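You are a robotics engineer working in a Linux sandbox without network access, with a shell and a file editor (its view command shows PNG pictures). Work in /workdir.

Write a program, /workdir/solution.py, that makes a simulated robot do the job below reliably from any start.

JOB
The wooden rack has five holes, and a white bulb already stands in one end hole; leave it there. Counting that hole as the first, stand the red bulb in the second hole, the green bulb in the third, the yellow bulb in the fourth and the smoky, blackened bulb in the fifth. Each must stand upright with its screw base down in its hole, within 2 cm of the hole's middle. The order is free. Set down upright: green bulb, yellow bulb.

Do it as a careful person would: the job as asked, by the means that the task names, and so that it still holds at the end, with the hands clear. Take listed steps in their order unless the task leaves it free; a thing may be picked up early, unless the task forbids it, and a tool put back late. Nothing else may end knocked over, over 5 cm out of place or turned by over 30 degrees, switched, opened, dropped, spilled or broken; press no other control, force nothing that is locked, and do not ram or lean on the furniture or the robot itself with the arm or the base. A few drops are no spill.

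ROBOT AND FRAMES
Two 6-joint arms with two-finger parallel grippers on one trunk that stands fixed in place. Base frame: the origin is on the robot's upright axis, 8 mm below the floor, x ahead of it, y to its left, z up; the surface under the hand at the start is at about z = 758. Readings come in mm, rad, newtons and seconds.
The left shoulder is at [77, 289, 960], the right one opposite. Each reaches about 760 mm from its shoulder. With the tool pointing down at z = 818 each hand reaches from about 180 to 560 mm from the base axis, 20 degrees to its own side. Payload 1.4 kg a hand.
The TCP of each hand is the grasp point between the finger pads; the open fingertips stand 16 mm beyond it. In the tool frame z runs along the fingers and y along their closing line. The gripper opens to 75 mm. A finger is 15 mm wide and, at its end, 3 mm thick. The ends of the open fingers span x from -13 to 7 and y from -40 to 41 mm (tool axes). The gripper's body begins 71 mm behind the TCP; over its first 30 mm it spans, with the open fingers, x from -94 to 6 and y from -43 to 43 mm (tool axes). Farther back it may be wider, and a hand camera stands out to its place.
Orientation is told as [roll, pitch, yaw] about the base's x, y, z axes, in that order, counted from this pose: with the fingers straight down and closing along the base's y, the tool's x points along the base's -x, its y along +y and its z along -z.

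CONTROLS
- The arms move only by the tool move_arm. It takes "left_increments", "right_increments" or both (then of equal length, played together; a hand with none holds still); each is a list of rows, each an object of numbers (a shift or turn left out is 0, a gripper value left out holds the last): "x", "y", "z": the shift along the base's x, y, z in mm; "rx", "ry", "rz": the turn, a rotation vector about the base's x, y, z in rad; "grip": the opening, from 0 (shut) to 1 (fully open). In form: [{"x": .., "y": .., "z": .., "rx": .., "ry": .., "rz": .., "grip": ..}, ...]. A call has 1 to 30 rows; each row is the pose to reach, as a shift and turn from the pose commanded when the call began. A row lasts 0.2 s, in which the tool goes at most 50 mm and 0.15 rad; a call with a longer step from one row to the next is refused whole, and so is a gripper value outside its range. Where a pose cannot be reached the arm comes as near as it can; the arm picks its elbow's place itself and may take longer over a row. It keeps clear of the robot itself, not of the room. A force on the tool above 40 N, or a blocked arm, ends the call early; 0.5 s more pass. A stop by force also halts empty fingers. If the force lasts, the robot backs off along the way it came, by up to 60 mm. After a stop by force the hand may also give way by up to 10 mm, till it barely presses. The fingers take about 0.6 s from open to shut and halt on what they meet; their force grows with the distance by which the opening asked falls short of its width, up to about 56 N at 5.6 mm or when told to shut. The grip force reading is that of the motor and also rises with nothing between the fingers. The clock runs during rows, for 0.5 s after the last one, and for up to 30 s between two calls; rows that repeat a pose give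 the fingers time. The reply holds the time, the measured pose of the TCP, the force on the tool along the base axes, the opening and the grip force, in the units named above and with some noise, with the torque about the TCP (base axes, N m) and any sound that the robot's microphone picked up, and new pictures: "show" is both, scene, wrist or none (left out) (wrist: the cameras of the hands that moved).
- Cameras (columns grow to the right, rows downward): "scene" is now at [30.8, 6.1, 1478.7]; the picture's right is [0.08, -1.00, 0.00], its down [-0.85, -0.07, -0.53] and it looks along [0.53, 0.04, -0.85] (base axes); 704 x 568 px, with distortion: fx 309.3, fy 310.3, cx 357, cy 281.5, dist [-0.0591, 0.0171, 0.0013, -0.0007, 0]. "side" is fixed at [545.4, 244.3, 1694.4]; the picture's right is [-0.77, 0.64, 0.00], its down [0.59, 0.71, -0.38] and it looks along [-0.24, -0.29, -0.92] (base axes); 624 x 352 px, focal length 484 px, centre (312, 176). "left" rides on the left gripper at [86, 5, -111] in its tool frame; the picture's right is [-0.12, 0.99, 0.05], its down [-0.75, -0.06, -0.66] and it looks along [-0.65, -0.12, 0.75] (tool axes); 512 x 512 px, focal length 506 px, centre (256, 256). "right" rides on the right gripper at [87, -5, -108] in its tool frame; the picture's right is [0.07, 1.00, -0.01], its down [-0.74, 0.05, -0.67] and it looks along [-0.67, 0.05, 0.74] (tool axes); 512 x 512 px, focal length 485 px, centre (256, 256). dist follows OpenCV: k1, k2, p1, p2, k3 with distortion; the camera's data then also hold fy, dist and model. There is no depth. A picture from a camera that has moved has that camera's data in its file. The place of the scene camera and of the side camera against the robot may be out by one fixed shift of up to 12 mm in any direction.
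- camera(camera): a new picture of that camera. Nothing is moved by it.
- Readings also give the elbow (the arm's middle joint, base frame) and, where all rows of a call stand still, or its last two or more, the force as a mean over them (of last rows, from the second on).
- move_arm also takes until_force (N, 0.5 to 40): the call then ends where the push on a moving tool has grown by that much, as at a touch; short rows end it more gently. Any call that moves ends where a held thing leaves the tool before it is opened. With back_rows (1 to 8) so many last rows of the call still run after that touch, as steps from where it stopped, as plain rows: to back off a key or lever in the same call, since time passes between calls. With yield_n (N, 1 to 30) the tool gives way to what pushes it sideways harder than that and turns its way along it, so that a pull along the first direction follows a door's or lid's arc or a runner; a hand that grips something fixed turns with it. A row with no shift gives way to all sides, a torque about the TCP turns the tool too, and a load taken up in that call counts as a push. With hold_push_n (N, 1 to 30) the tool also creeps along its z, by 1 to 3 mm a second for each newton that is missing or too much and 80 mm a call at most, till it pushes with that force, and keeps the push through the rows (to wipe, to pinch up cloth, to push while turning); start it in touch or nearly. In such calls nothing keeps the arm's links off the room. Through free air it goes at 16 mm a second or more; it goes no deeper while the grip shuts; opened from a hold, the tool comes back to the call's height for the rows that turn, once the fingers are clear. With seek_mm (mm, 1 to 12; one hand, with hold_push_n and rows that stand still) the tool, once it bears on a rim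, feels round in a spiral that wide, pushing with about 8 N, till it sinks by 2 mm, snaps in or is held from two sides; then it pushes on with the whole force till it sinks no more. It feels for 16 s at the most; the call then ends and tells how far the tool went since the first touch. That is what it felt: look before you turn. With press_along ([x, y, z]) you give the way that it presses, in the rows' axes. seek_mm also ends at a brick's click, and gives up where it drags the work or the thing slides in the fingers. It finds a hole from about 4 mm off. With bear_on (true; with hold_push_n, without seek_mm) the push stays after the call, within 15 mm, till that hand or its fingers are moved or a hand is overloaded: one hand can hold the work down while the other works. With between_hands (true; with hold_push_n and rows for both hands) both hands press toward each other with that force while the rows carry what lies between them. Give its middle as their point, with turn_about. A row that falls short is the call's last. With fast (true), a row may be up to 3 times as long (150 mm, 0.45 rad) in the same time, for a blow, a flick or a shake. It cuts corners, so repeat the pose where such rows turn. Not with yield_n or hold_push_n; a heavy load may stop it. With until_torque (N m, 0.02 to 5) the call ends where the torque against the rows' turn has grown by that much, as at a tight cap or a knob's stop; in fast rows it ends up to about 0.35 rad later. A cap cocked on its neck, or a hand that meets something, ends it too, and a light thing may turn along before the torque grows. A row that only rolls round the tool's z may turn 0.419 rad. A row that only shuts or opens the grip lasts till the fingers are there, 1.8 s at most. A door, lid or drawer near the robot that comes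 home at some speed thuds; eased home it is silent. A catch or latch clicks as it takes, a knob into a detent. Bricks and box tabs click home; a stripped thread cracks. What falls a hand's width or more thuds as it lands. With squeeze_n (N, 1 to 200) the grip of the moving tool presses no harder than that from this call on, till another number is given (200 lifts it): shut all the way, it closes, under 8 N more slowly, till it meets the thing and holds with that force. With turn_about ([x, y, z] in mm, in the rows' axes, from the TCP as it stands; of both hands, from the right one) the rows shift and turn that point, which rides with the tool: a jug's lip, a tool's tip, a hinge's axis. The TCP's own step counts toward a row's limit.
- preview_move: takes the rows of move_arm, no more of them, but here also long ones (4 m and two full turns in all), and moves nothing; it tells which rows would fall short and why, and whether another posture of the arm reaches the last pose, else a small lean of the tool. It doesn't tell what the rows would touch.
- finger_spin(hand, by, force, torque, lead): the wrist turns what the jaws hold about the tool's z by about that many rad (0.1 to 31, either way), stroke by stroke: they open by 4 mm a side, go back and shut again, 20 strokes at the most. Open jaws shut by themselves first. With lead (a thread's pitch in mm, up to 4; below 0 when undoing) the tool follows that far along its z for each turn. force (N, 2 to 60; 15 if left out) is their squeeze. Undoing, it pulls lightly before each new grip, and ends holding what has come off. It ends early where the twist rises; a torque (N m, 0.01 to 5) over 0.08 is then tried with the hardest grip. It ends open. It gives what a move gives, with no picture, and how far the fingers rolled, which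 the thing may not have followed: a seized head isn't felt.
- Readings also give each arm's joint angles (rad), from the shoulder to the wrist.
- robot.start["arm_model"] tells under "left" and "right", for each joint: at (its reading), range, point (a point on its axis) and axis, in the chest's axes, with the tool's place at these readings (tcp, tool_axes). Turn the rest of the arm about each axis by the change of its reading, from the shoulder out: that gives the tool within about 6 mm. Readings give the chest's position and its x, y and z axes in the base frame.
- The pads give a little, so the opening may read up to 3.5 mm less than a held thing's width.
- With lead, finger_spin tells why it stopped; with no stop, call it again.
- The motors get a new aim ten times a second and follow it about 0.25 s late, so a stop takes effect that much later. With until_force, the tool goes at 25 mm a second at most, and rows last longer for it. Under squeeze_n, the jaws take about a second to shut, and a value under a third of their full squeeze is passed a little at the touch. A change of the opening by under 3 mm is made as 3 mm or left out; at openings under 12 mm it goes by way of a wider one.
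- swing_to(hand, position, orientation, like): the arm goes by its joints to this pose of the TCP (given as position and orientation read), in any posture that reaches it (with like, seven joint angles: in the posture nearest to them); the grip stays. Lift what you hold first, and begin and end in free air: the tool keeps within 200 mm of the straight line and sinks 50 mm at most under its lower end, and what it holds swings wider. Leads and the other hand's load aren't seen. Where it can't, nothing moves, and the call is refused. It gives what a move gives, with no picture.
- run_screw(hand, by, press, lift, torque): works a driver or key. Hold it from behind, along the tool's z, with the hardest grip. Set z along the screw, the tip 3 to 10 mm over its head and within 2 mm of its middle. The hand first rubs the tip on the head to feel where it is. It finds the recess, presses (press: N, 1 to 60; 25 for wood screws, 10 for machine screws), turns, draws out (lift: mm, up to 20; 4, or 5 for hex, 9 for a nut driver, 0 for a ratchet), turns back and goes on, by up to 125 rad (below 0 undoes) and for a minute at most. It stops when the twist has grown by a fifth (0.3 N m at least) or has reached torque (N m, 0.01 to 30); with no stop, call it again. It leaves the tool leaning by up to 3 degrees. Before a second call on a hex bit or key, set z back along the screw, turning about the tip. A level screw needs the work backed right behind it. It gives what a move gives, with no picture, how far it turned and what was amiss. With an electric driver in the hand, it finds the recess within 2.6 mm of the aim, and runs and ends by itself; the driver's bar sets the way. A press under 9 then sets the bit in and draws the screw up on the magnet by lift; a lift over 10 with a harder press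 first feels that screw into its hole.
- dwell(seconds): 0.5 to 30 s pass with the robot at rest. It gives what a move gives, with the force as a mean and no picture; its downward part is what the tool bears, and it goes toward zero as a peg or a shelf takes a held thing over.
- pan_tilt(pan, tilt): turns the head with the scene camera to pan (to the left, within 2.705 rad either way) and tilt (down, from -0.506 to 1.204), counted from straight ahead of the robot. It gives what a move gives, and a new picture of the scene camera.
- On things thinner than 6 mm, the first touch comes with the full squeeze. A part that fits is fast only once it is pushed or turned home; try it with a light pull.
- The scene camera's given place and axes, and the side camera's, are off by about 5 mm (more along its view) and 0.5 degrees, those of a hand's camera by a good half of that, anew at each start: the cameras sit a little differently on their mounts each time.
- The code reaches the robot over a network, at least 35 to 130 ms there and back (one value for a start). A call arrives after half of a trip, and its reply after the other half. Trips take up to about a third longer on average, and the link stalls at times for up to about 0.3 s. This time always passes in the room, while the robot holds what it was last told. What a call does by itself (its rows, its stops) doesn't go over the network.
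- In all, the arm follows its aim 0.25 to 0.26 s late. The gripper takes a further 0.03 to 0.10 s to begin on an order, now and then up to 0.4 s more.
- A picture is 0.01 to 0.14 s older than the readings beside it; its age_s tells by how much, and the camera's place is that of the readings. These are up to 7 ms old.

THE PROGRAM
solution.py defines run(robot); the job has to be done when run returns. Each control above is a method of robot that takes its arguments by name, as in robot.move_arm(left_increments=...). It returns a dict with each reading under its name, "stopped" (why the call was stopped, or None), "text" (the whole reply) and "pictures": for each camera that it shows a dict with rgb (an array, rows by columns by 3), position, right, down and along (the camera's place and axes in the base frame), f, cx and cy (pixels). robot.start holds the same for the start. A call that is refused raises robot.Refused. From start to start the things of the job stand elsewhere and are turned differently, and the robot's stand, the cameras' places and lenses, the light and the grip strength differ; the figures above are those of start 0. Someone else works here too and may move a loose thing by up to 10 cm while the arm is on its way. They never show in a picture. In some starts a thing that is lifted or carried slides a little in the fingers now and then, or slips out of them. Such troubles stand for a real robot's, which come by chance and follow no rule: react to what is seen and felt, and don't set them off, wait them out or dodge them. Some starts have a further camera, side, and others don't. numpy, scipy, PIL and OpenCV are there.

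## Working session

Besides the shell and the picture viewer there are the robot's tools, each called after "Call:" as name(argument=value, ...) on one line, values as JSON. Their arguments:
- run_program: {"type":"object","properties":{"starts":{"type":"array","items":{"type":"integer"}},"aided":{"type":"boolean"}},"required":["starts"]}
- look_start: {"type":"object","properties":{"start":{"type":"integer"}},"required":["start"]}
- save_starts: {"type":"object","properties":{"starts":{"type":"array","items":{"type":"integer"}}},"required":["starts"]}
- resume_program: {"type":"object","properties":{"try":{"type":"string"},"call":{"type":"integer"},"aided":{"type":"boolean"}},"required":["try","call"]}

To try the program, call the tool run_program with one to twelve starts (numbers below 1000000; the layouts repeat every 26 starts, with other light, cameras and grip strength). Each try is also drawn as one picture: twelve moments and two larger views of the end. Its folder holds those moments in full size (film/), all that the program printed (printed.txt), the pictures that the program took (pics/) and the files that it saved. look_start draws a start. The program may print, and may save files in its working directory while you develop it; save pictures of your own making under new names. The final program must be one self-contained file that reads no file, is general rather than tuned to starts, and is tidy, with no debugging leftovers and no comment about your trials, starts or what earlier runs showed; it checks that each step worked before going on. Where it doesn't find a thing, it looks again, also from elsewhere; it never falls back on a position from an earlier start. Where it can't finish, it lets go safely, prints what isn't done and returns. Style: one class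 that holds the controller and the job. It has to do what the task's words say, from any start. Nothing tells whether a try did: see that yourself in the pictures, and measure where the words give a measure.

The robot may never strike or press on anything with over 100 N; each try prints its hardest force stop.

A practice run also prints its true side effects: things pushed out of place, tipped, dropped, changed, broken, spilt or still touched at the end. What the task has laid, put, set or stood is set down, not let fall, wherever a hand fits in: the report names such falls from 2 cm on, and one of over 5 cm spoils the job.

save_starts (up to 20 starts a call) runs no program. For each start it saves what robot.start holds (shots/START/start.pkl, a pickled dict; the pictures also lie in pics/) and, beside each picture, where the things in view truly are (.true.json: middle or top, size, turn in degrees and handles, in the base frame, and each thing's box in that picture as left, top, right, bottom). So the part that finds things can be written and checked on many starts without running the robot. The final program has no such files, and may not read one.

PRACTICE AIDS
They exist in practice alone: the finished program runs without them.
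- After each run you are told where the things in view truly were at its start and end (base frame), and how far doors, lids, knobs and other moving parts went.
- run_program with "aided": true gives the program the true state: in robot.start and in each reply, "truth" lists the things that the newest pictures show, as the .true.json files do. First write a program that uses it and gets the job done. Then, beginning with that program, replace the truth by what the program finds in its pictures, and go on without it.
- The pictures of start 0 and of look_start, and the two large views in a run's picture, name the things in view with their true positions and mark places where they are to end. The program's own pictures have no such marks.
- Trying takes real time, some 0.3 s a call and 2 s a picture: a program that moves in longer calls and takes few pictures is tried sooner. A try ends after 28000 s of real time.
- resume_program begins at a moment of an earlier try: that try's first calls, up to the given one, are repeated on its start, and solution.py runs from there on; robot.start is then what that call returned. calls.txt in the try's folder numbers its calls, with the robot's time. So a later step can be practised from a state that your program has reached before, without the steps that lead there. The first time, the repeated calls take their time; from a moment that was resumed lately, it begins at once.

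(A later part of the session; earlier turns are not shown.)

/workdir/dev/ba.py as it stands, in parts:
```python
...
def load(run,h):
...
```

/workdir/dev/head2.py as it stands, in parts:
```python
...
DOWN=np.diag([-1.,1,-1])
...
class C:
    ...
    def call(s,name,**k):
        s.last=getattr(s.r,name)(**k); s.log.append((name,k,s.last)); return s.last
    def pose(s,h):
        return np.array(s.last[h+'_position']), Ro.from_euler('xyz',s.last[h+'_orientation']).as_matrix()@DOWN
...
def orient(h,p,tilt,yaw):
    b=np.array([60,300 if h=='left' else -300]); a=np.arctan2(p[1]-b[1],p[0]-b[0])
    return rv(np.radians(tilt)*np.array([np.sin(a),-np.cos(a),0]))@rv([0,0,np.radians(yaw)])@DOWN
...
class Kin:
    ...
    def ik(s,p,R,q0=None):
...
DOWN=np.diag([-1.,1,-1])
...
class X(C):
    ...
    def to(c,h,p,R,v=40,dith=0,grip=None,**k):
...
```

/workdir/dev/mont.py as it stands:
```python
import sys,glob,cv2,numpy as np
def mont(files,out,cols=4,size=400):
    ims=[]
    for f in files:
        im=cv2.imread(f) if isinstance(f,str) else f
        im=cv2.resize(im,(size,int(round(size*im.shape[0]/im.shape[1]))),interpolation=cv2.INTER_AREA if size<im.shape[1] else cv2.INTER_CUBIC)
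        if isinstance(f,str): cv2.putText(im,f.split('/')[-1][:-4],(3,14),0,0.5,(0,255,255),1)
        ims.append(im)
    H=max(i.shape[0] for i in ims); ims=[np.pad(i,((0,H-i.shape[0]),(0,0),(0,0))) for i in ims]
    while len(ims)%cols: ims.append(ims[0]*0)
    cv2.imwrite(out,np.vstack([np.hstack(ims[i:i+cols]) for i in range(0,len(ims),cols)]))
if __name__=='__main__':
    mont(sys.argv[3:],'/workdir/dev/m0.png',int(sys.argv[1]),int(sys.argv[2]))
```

View /workdir/dev/m0.png

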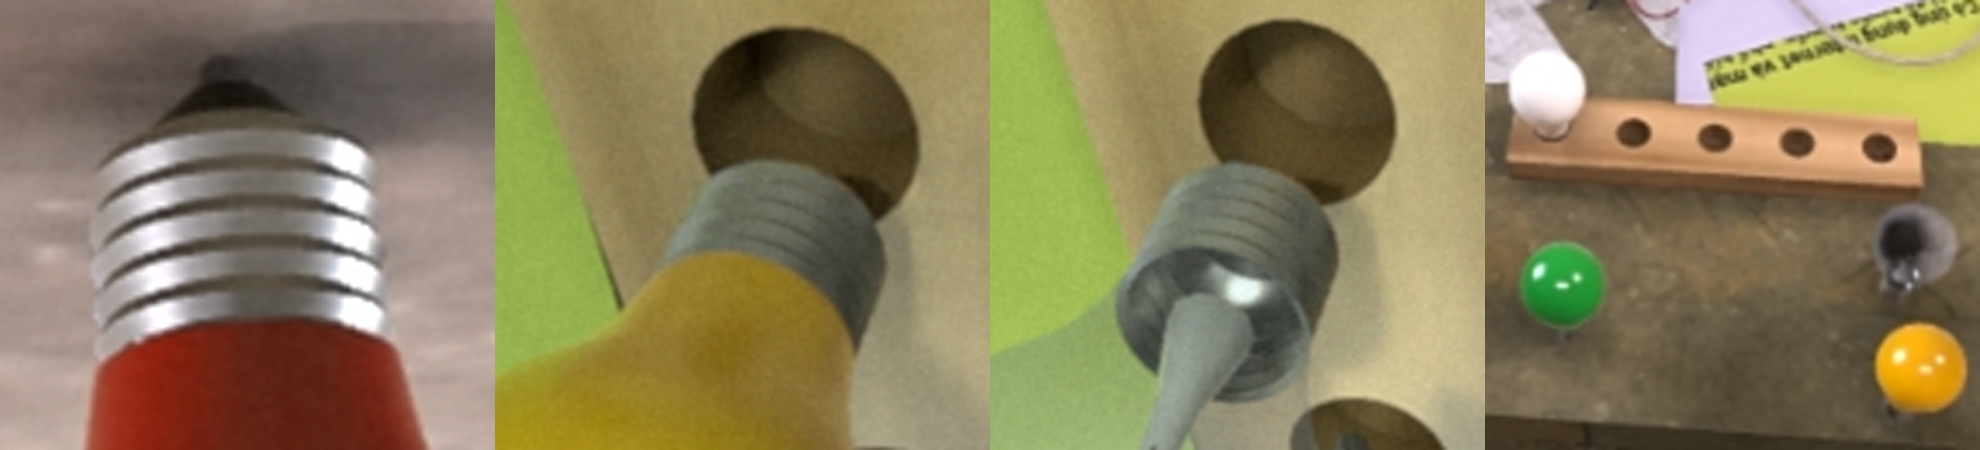

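View /workdir/dev/p076.png

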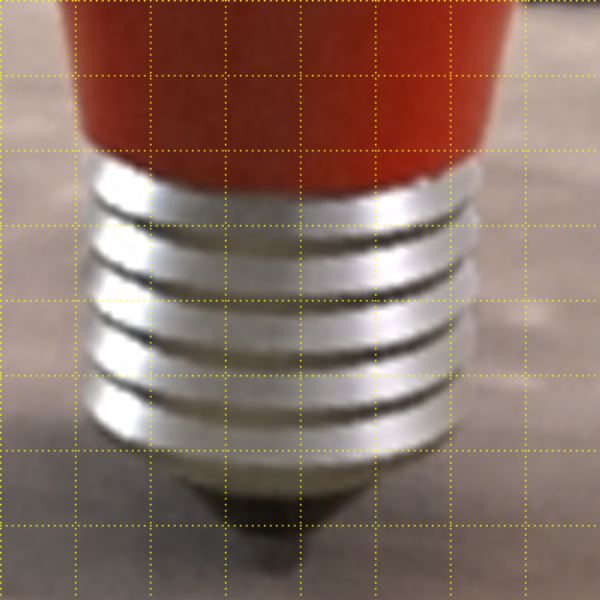

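```bash
cd /workdir && cat dev/head2.py > solution.py && cat >> solution.py <<'E'
def run(robot):
    c=X(robot); c.b='yellow bulb'; c.off={h:np.zeros(7) for h in c.off}; c.rep=lambda *a:None
    park={h:np.array([250,s*470,1020]) for h,s in (('left',1),('right',-1))}
    M={}
    for h in park:
        p,R=c.pose(h); k=robot.start['pictures'][h]; M[h]=(R.T@(k['position']-p),R.T@np.c_[k['right'],k['down'],k['along']],k['f'])
    for h in park: c.to(h,park[h],DOWN)
    r=c.call('pan_tilt',pan=0.0,tilt=1.0)
    T={t['name']:t for t in r['truth']}
    rc=np.array(T['wooden bulb rack']['centre']); z0=rc[2]-15
    def aim(h,P,D,tilt,yaw,row=110):
        for t in range(tilt,50,4):
            R=orient(h,P,t,yaw); d=R@M[h][1]@[0,(row-256)/M[h][2],1]; d/=np.linalg.norm(d)
            p=P-d*D-R@M[h][0]
            if p[2]<z0+185: p=p+d*(z0+185-p[2])/d[2]
            if c.K[h].ik(p+[15,0,15],R)[1]<0.2: return c.to(h,p,R,show='wrist',dith=0.001)
        print('no',h,P)
    for h,s in (('right',1),('left',-1)):
        for D,tilt,yaw,row in ((380,5,0,110),(300,25,0,110),(340,15,45,130),(340,10,90,200),(280,30,90,200),(260,10,70,180)):
            aim(h,rc+[0,-34,15],D,tilt,s*yaw,row)
        for b in (('yellow','blackened') if s>0 else ('green','red')):
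            g=np.array(T[b+' bulb']['centre'])+[0,0,22]
            aim(h,g,240,20,s*70,130)
            if b=='blackened': aim(h,g,300,0,20,130)
        c.to(h,park[h],DOWN)
    pickle.dump(c.log,open('log.pkl','wb'))
E
```

```text
(no output)
```

Call:
run_program(starts=[11,27,28,29,30,31,32,33], aided=true)

```text
start 11: the program ran to its end; ended at 69 s after 22 calls; force stops 0; side effects: none; picture: runs/007_start11/film.png
truly, at the start (base frame, mm): red bulb middle [474.0, 232.0, 807.0], turned 3.0 degrees; wooden bulb rack middle [535.0, -53.0, 771.0], turned -94.0 degrees; green bulb middle [374.0, 63.0, 807.0], turned 4.0 degrees; yellow bulb middle [311.0, -183.0, 807.0], turned 89.0 degrees; blackened bulb middle [408.0, -192.0, 807.0], turned 173.0 degrees; empty hole of the bulb rack top [525.0, -188.0, 764.0], turned -94.0 degrees; white bulb middle [545.0, 83.0, 816.0], turned -3.0 degrees; test clamp lid middle [452.0, 585.0, 792.0], turned to -0.0 degrees (shut 0.0, open 100.0)
truly, at the end (base frame, mm): red bulb middle [474.0, 232.0, 807.0], turned 3.0 degrees; wooden bulb rack middle [535.0, -53.0, 771.0], turned -94.0 degrees; green bulb middle [374.0, 63.0, 807.0], turned 4.0 degrees; yellow bulb middle [311.0, -183.0, 807.0], turned 89.0 degrees; blackened bulb middle [408.0, -192.0, 807.0], turned 173.0 degrees; empty hole of the bulb rack top [525.0, -188.0, 764.0], turned -94.0 degrees; white bulb middle [545.0, 83.0, 816.0], turned -3.0 degrees; test clamp lid middle [452.0, 585.0, 792.0], turned to -0.0 degrees (shut 0.0, open 100.0); red holder tail middle [388.0, -704.0, 761.0]
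truly, parts that move: test clamp lid turns from 0 (shut) to 100 (open) degrees: -0 at the start, -0 to -0 on the way, -0 at the end

start 27: the program ran to its end; ended at 69 s after 22 calls; force stops 0; side effects: none; picture: runs/007_start27/film.png
truly, at the start (base frame, mm): red bulb middle [467.0, 163.0, 797.0], turned -163.0 degrees; wooden bulb rack middle [575.0, -28.0, 761.0], turned -93.0 degrees; green bulb middle [432.0, 81.0, 797.0], turned -90.0 degrees; yellow bulb middle [442.0, -82.0, 797.0], turned -93.0 degrees; blackened bulb middle [502.0, -252.0, 797.0], turned -170.0 degrees; empty hole of the bulb rack top [568.0, -164.0, 754.0], turned -93.0 degrees; white bulb middle [581.0, 108.0, 806.0], turned 170.0 degrees; test clamp lid middle [478.0, 607.0, 782.0], turned to -0.0 degrees (shut 0.0, open 100.0)
truly, at the end (base frame, mm): red bulb middle [467.0, 163.0, 797.0], turned -163.0 degrees; wooden bulb rack middle [575.0, -28.0, 761.0], turned -93.0 degrees; green bulb middle [432.0, 81.0, 797.0], turned -90.0 degrees; yellow bulb middle [442.0, -82.0, 797.0], turned -93.0 degrees; blackened bulb middle [502.0, -252.0, 797.0], turned -170.0 degrees; empty hole of the bulb rack top [568.0, -164.0, 754.0], turned -93.0 degrees; white bulb middle [581.0, 108.0, 806.0], turned 170.0 degrees; test clamp lid middle [478.0, 607.0, 782.0], turned to -0.0 degrees (shut 0.0, open 100.0); red holder tail middle [442.0, -683.0, 751.0]; black lamp holder middle [367.0, -766.0, 765.0], turned -14.0 degrees
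truly, parts that move: test clamp lid turns from 0 (shut) to 100 (open) degrees: -0 at the start, -0 to -0 on the way, -0 at the end

start 28: the program ran to its end; ended at 71 s after 22 calls; force stops 0; side effects: none; picture: runs/007_start28/film.png
truly, at the start (base frame, mm): red bulb middle [345.0, 265.0, 801.0], turned -98.0 degrees; wooden bulb rack middle [512.0, 49.0, 764.0], turned -83.0 degrees; green bulb middle [388.0, 148.0, 801.0], turned -178.0 degrees; yellow bulb middle [410.0, -5.0, 801.0], turned -84.0 degrees; blackened bulb middle [452.0, -259.0, 801.0], turned 110.0 degrees; empty hole of the bulb rack top [527.0, -86.0, 757.0], turned -83.0 degrees; white bulb middle [496.0, 184.0, 809.0], turned 167.0 degrees
truly, at the end (base frame, mm): red bulb middle [345.0, 265.0, 801.0], turned -98.0 degrees; wooden bulb rack middle [512.0, 49.0, 764.0], turned -83.0 degrees; green bulb middle [388.0, 148.0, 801.0], turned -178.0 degrees; yellow bulb middle [410.0, -5.0, 801.0], turned -84.0 degrees; blackened bulb middle [452.0, -259.0, 801.0], turned 110.0 degrees; empty hole of the bulb rack top [527.0, -86.0, 757.0], turned -83.0 degrees; white bulb middle [496.0, 184.0, 809.0], turned 167.0 degrees; test clamp lid middle [344.0, 682.0, 786.0], turned to -0.0 degrees (shut 0.0, open 100.0); red holder tail middle [499.0, -599.0, 755.0]
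truly, parts that move: test clamp lid turns from 0 (shut) to 100 (open) degrees: -0 at the start, -0 to -0 on the way, -0 at the end

start 29: the program ran to its end; ended at 69 s after 22 calls; force stops 0; side effects: none; picture: runs/007_start29/film.png
truly, at the start (base frame, mm): red bulb middle [423.0, 263.0, 799.0], turned 172.0 degrees; wooden bulb rack middle [497.0, -2.0, 762.0], turned -89.0 degrees; green bulb middle [311.0, 51.0, 799.0], turned 6.0 degrees; yellow bulb middle [399.0, -22.0, 799.0], turned 92.0 degrees; blackened bulb middle [349.0, -199.0, 799.0], turned 172.0 degrees; empty hole of the bulb rack top [500.0, -138.0, 755.0], turned -89.0 degrees; white bulb middle [494.0, 134.0, 807.0], turned 39.0 degrees; test clamp lid middle [354.0, 625.0, 784.0], turned to -0.0 degrees (shut 0.0, open 100.0)
truly, at the end (base frame, mm): red bulb middle [423.0, 263.0, 799.0], turned 172.0 degrees; wooden bulb rack middle [497.0, -2.0, 762.0], turned -89.0 degrees; green bulb middle [311.0, 51.0, 799.0], turned 6.0 degrees; yellow bulb middle [399.0, -22.0, 799.0], turned 92.0 degrees; blackened bulb middle [349.0, -199.0, 799.0], turned 172.0 degrees; empty hole of the bulb rack top [500.0, -138.0, 755.0], turned -89.0 degrees; white bulb middle [494.0, 134.0, 807.0], turned 39.0 degrees; test clamp lid middle [354.0, 625.0, 784.0], turned to -0.0 degrees (shut 0.0, open 100.0); red holder tail middle [412.0, -665.0, 752.0]; black lamp holder middle [343.0, -753.0, 766.0], turned -10.0 degrees
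truly, parts that move: test clamp lid turns from 0 (shut) to 100 (open) degrees: -0 at the start, -0 to -0 on the way, -0 at the end

start 30: the program ran to its end; ended at 70 s after 22 calls; force stops 0; side effects: none; picture: runs/007_start30/film.png
truly, at the start (base frame, mm): red bulb middle [354.0, 276.0, 807.0], turned 12.0 degrees; wooden bulb rack middle [533.0, 61.0, 770.0], turned -83.0 degrees; green bulb middle [416.0, 95.0, 807.0], turned -84.0 degrees; yellow bulb middle [416.0, -64.0, 807.0], turned -84.0 degrees; blackened bulb middle [432.0, -251.0, 807.0], turned -90.0 degrees; empty hole of the bulb rack top [550.0, -74.0, 763.0], turned -83.0 degrees; white bulb middle [517.0, 196.0, 815.0], turned -92.0 degrees; taped-off cord end middle [663.0, 169.0, 759.0], turned 77.0 degrees
truly, at the end (base frame, mm): red bulb middle [354.0, 276.0, 807.0], turned 12.0 degrees; wooden bulb rack middle [533.0, 61.0, 770.0], turned -83.0 degrees; green bulb middle [416.0, 95.0, 807.0], turned -84.0 degrees; yellow bulb middle [416.0, -64.0, 807.0], turned -84.0 degrees; blackened bulb middle [432.0, -251.0, 807.0], turned -90.0 degrees; empty hole of the bulb rack top [550.0, -74.0, 763.0], turned -83.0 degrees; white bulb middle [517.0, 196.0, 815.0], turned -92.0 degrees; test clamp lid middle [329.0, 671.0, 791.0], turned to -0.0 degrees (shut 0.0, open 100.0); black lamp holder middle [455.0, -701.0, 774.0], turned -4.0 degrees; red holder tail middle [515.0, -606.0, 760.0]
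truly, parts that move: test clamp lid turns from 0 (shut) to 100 (open) degrees: -0 at the start, -0 to -0 on the way, -0 at the end

start 31: the program ran to its end; ended at 68 s after 22 calls; force stops 0; side effects: none; picture: runs/007_start31/film.png
truly, at the start (base frame, mm): red bulb middle [357.0, 150.0, 798.0], turned -5.0 degrees; wooden bulb rack middle [538.0, -44.0, 762.0], turned -94.0 degrees; green bulb middle [448.0, 19.0, 798.0], turned 1.0 degrees; yellow bulb middle [351.0, -94.0, 798.0], turned -171.0 degrees; blackened bulb middle [304.0, -295.0, 798.0], turned -93.0 degrees; empty hole of the bulb rack top [529.0, -179.0, 755.0], turned -94.0 degrees; white bulb middle [547.0, 92.0, 807.0], turned -16.0 degrees; test clamp lid middle [453.0, 594.0, 783.0], turned to -0.0 degrees (shut 0.0, open 100.0)
truly, at the end (base frame, mm): red bulb middle [357.0, 150.0, 798.0], turned -5.0 degrees; wooden bulb rack middle [538.0, -44.0, 762.0], turned -94.0 degrees; green bulb middle [448.0, 19.0, 798.0], turned 1.0 degrees; yellow bulb middle [351.0, -94.0, 798.0], turned -171.0 degrees; blackened bulb middle [304.0, -295.0, 798.0], turned -93.0 degrees; empty hole of the bulb rack top [529.0, -179.0, 755.0], turned -94.0 degrees; white bulb middle [547.0, 92.0, 807.0], turned -16.0 degrees; test clamp lid middle [453.0, 594.0, 783.0], turned to -0.0 degrees (shut 0.0, open 100.0); red holder tail middle [393.0, -695.0, 752.0]; black lamp holder middle [317.0, -777.0, 766.0], turned -15.0 degrees
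truly, parts that move: test clamp lid turns from 0 (shut) to 100 (open) degrees: -0 at the start, -0 to -0 on the way, -0 at the end

start 32: the program ran to its end; ended at 70 s after 22 calls; force stops 0; side effects: none; picture: runs/007_start32/film.png
truly, at the start (base frame, mm): red bulb middle [436.0, 241.0, 794.0], turned -89.0 degrees; wooden bulb rack middle [592.0, -51.0, 758.0], turned -91.0 degrees; green bulb middle [476.0, 0.0, 794.0], turned 83.0 degrees; yellow bulb middle [423.0, -119.0, 794.0], turned 86.0 degrees; blackened bulb middle [398.0, -198.0, 794.0], turned 86.0 degrees; empty hole of the bulb rack top [590.0, -187.0, 751.0], turned -91.0 degrees; white bulb middle [594.0, 85.0, 803.0], turned -144.0 degrees
truly, at the end (base frame, mm): red bulb middle [436.0, 241.0, 794.0], turned -89.0 degrees; wooden bulb rack middle [592.0, -51.0, 758.0], turned -91.0 degrees; green bulb middle [476.0, 0.0, 794.0], turned 83.0 degrees; yellow bulb middle [423.0, -119.0, 794.0], turned 86.0 degrees; blackened bulb middle [398.0, -198.0, 794.0], turned 86.0 degrees; empty hole of the bulb rack top [590.0, -187.0, 751.0], turned -91.0 degrees; white bulb middle [594.0, 85.0, 803.0], turned -144.0 degrees; test clamp lid middle [474.0, 581.0, 779.0], turned to -0.0 degrees (shut 0.0, open 100.0); red holder tail middle [482.0, -709.0, 748.0]; black lamp holder middle [410.0, -794.0, 762.0], turned -12.0 degrees
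truly, parts that move: test clamp lid turns from 0 (shut) to 100 (open) degrees: -0 at the start, -0 to -0 on the way, -0 at the end

start 33: the program ran to its end; ended at 69 s after 22 calls; force stops 0; side effects: none; picture: runs/007_start33/film.png
truly, at the start (base frame, mm): red bulb middle [445.0, 199.0, 802.0], turned 165.0 degrees; wooden bulb rack middle [566.0, 41.0, 765.0], turned -85.0 degrees; green bulb middle [409.0, 57.0, 802.0], turned -89.0 degrees; yellow bulb middle [407.0, -84.0, 802.0], turned 100.0 degrees; blackened bulb middle [469.0, -226.0, 802.0], turned 89.0 degrees; empty hole of the bulb rack top [579.0, -95.0, 758.0], turned -85.0 degrees; white bulb middle [553.0, 176.0, 810.0], turned -58.0 degrees; test clamp lid middle [378.0, 656.0, 786.0], turned to -0.0 degrees (shut 0.0, open 100.0)
truly, at the end (base frame, mm): red bulb middle [445.0, 199.0, 802.0], turned 165.0 degrees; wooden bulb rack middle [566.0, 41.0, 765.0], turned -85.0 degrees; green bulb middle [409.0, 57.0, 802.0], turned -89.0 degrees; yellow bulb middle [407.0, -84.0, 802.0], turned 100.0 degrees; blackened bulb middle [469.0, -226.0, 802.0], turned 89.0 degrees; empty hole of the bulb rack top [579.0, -95.0, 758.0], turned -85.0 degrees; white bulb middle [553.0, 176.0, 810.0], turned -58.0 degrees; test clamp lid middle [378.0, 656.0, 786.0], turned to -0.0 degrees (shut 0.0, open 100.0); black lamp holder middle [467.0, -719.0, 769.0], turned -5.0 degrees; red holder tail middle [529.0, -626.0, 755.0]
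truly, parts that move: test clamp lid turns from 0 (shut) to 100 (open) degrees: -0 at the start, -0 to -0 on the way, -0 at the end
```

```bash
cd /workdir && python3 - <<'E'
import sys,glob,json,cv2; sys.path.insert(0,'dev')
from mont import *
ims=[]
for f in sorted(glob.glob('runs/007*/pics/00[1-9]_scene.png')):
    c=json.load(open(f[:-3]+'json')); im=cv2.imread(f); F=c['f']
    ims.append(im[int(c['cy']-.2*F):int(c['cy']+.28*F),int(c['cx']-.55*F):int(c['cx']+.55*F)])
mont(ims,'dev/m0.png',2,800)
E
python3 - <<'E'
import sys,json; sys.path.insert(0,'/workdir/dev')
from ba import *
log=pickle.load(open('/workdir/runs/003_start12/log.pkl','rb')); r=log[-1][2]; c=r['pictures']['left']
Rt=Ro.from_euler('xyz',r['left_orientation']).as_matrix()@DOWN; o=Rt.T@(c['position']-r['left_position']); A=Rt.T@np.c_[c['right'],c['down'],c['along']]
def ray(u,v): return A@[(u-255.5)/c['f'],(v-255.5)/c['f'],1]
def tri(a,ga,b,gb):
    t=np.linalg.lstsq(np.c_[ray(*a),-ray(*b)],[0,(ga-gb)/2,0],rcond=None)[0]; return o+t[0]*ray(*a)-[0,ga/2,0]
print(o,tri((354,237),75,(255,247),23),tri((464,468),75,(300,483),23),tri((428,470),23,(349,480),0),tri((407,302),75,(292,315),23))
for u,v in [(348,240),(351,278),(388,511)]: d=ray(u,v); print(o+d*(37.5-o[1])/d[1])
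for u,v in [(60,265),(70,300),(68,511)]: d=ray(u,v); print(o+d*(-37.5-o[1])/d[1])
E
```

```text
[  82.8   10.  -106.6] [ 6.6  0.6 11.8] [  5.2   3.  -56.3] [ 12.1  21.1 -60.5] [  4.3   7.  -13.7]
[ 3.  37.5 16.1]
[-6.5 37.5 11.5]
[-44.2  37.5 -33.5]
[  9.  -37.5   9.3]
[ -1.4 -37.5   8.1]
[-32.1 -37.5 -32. ]
```

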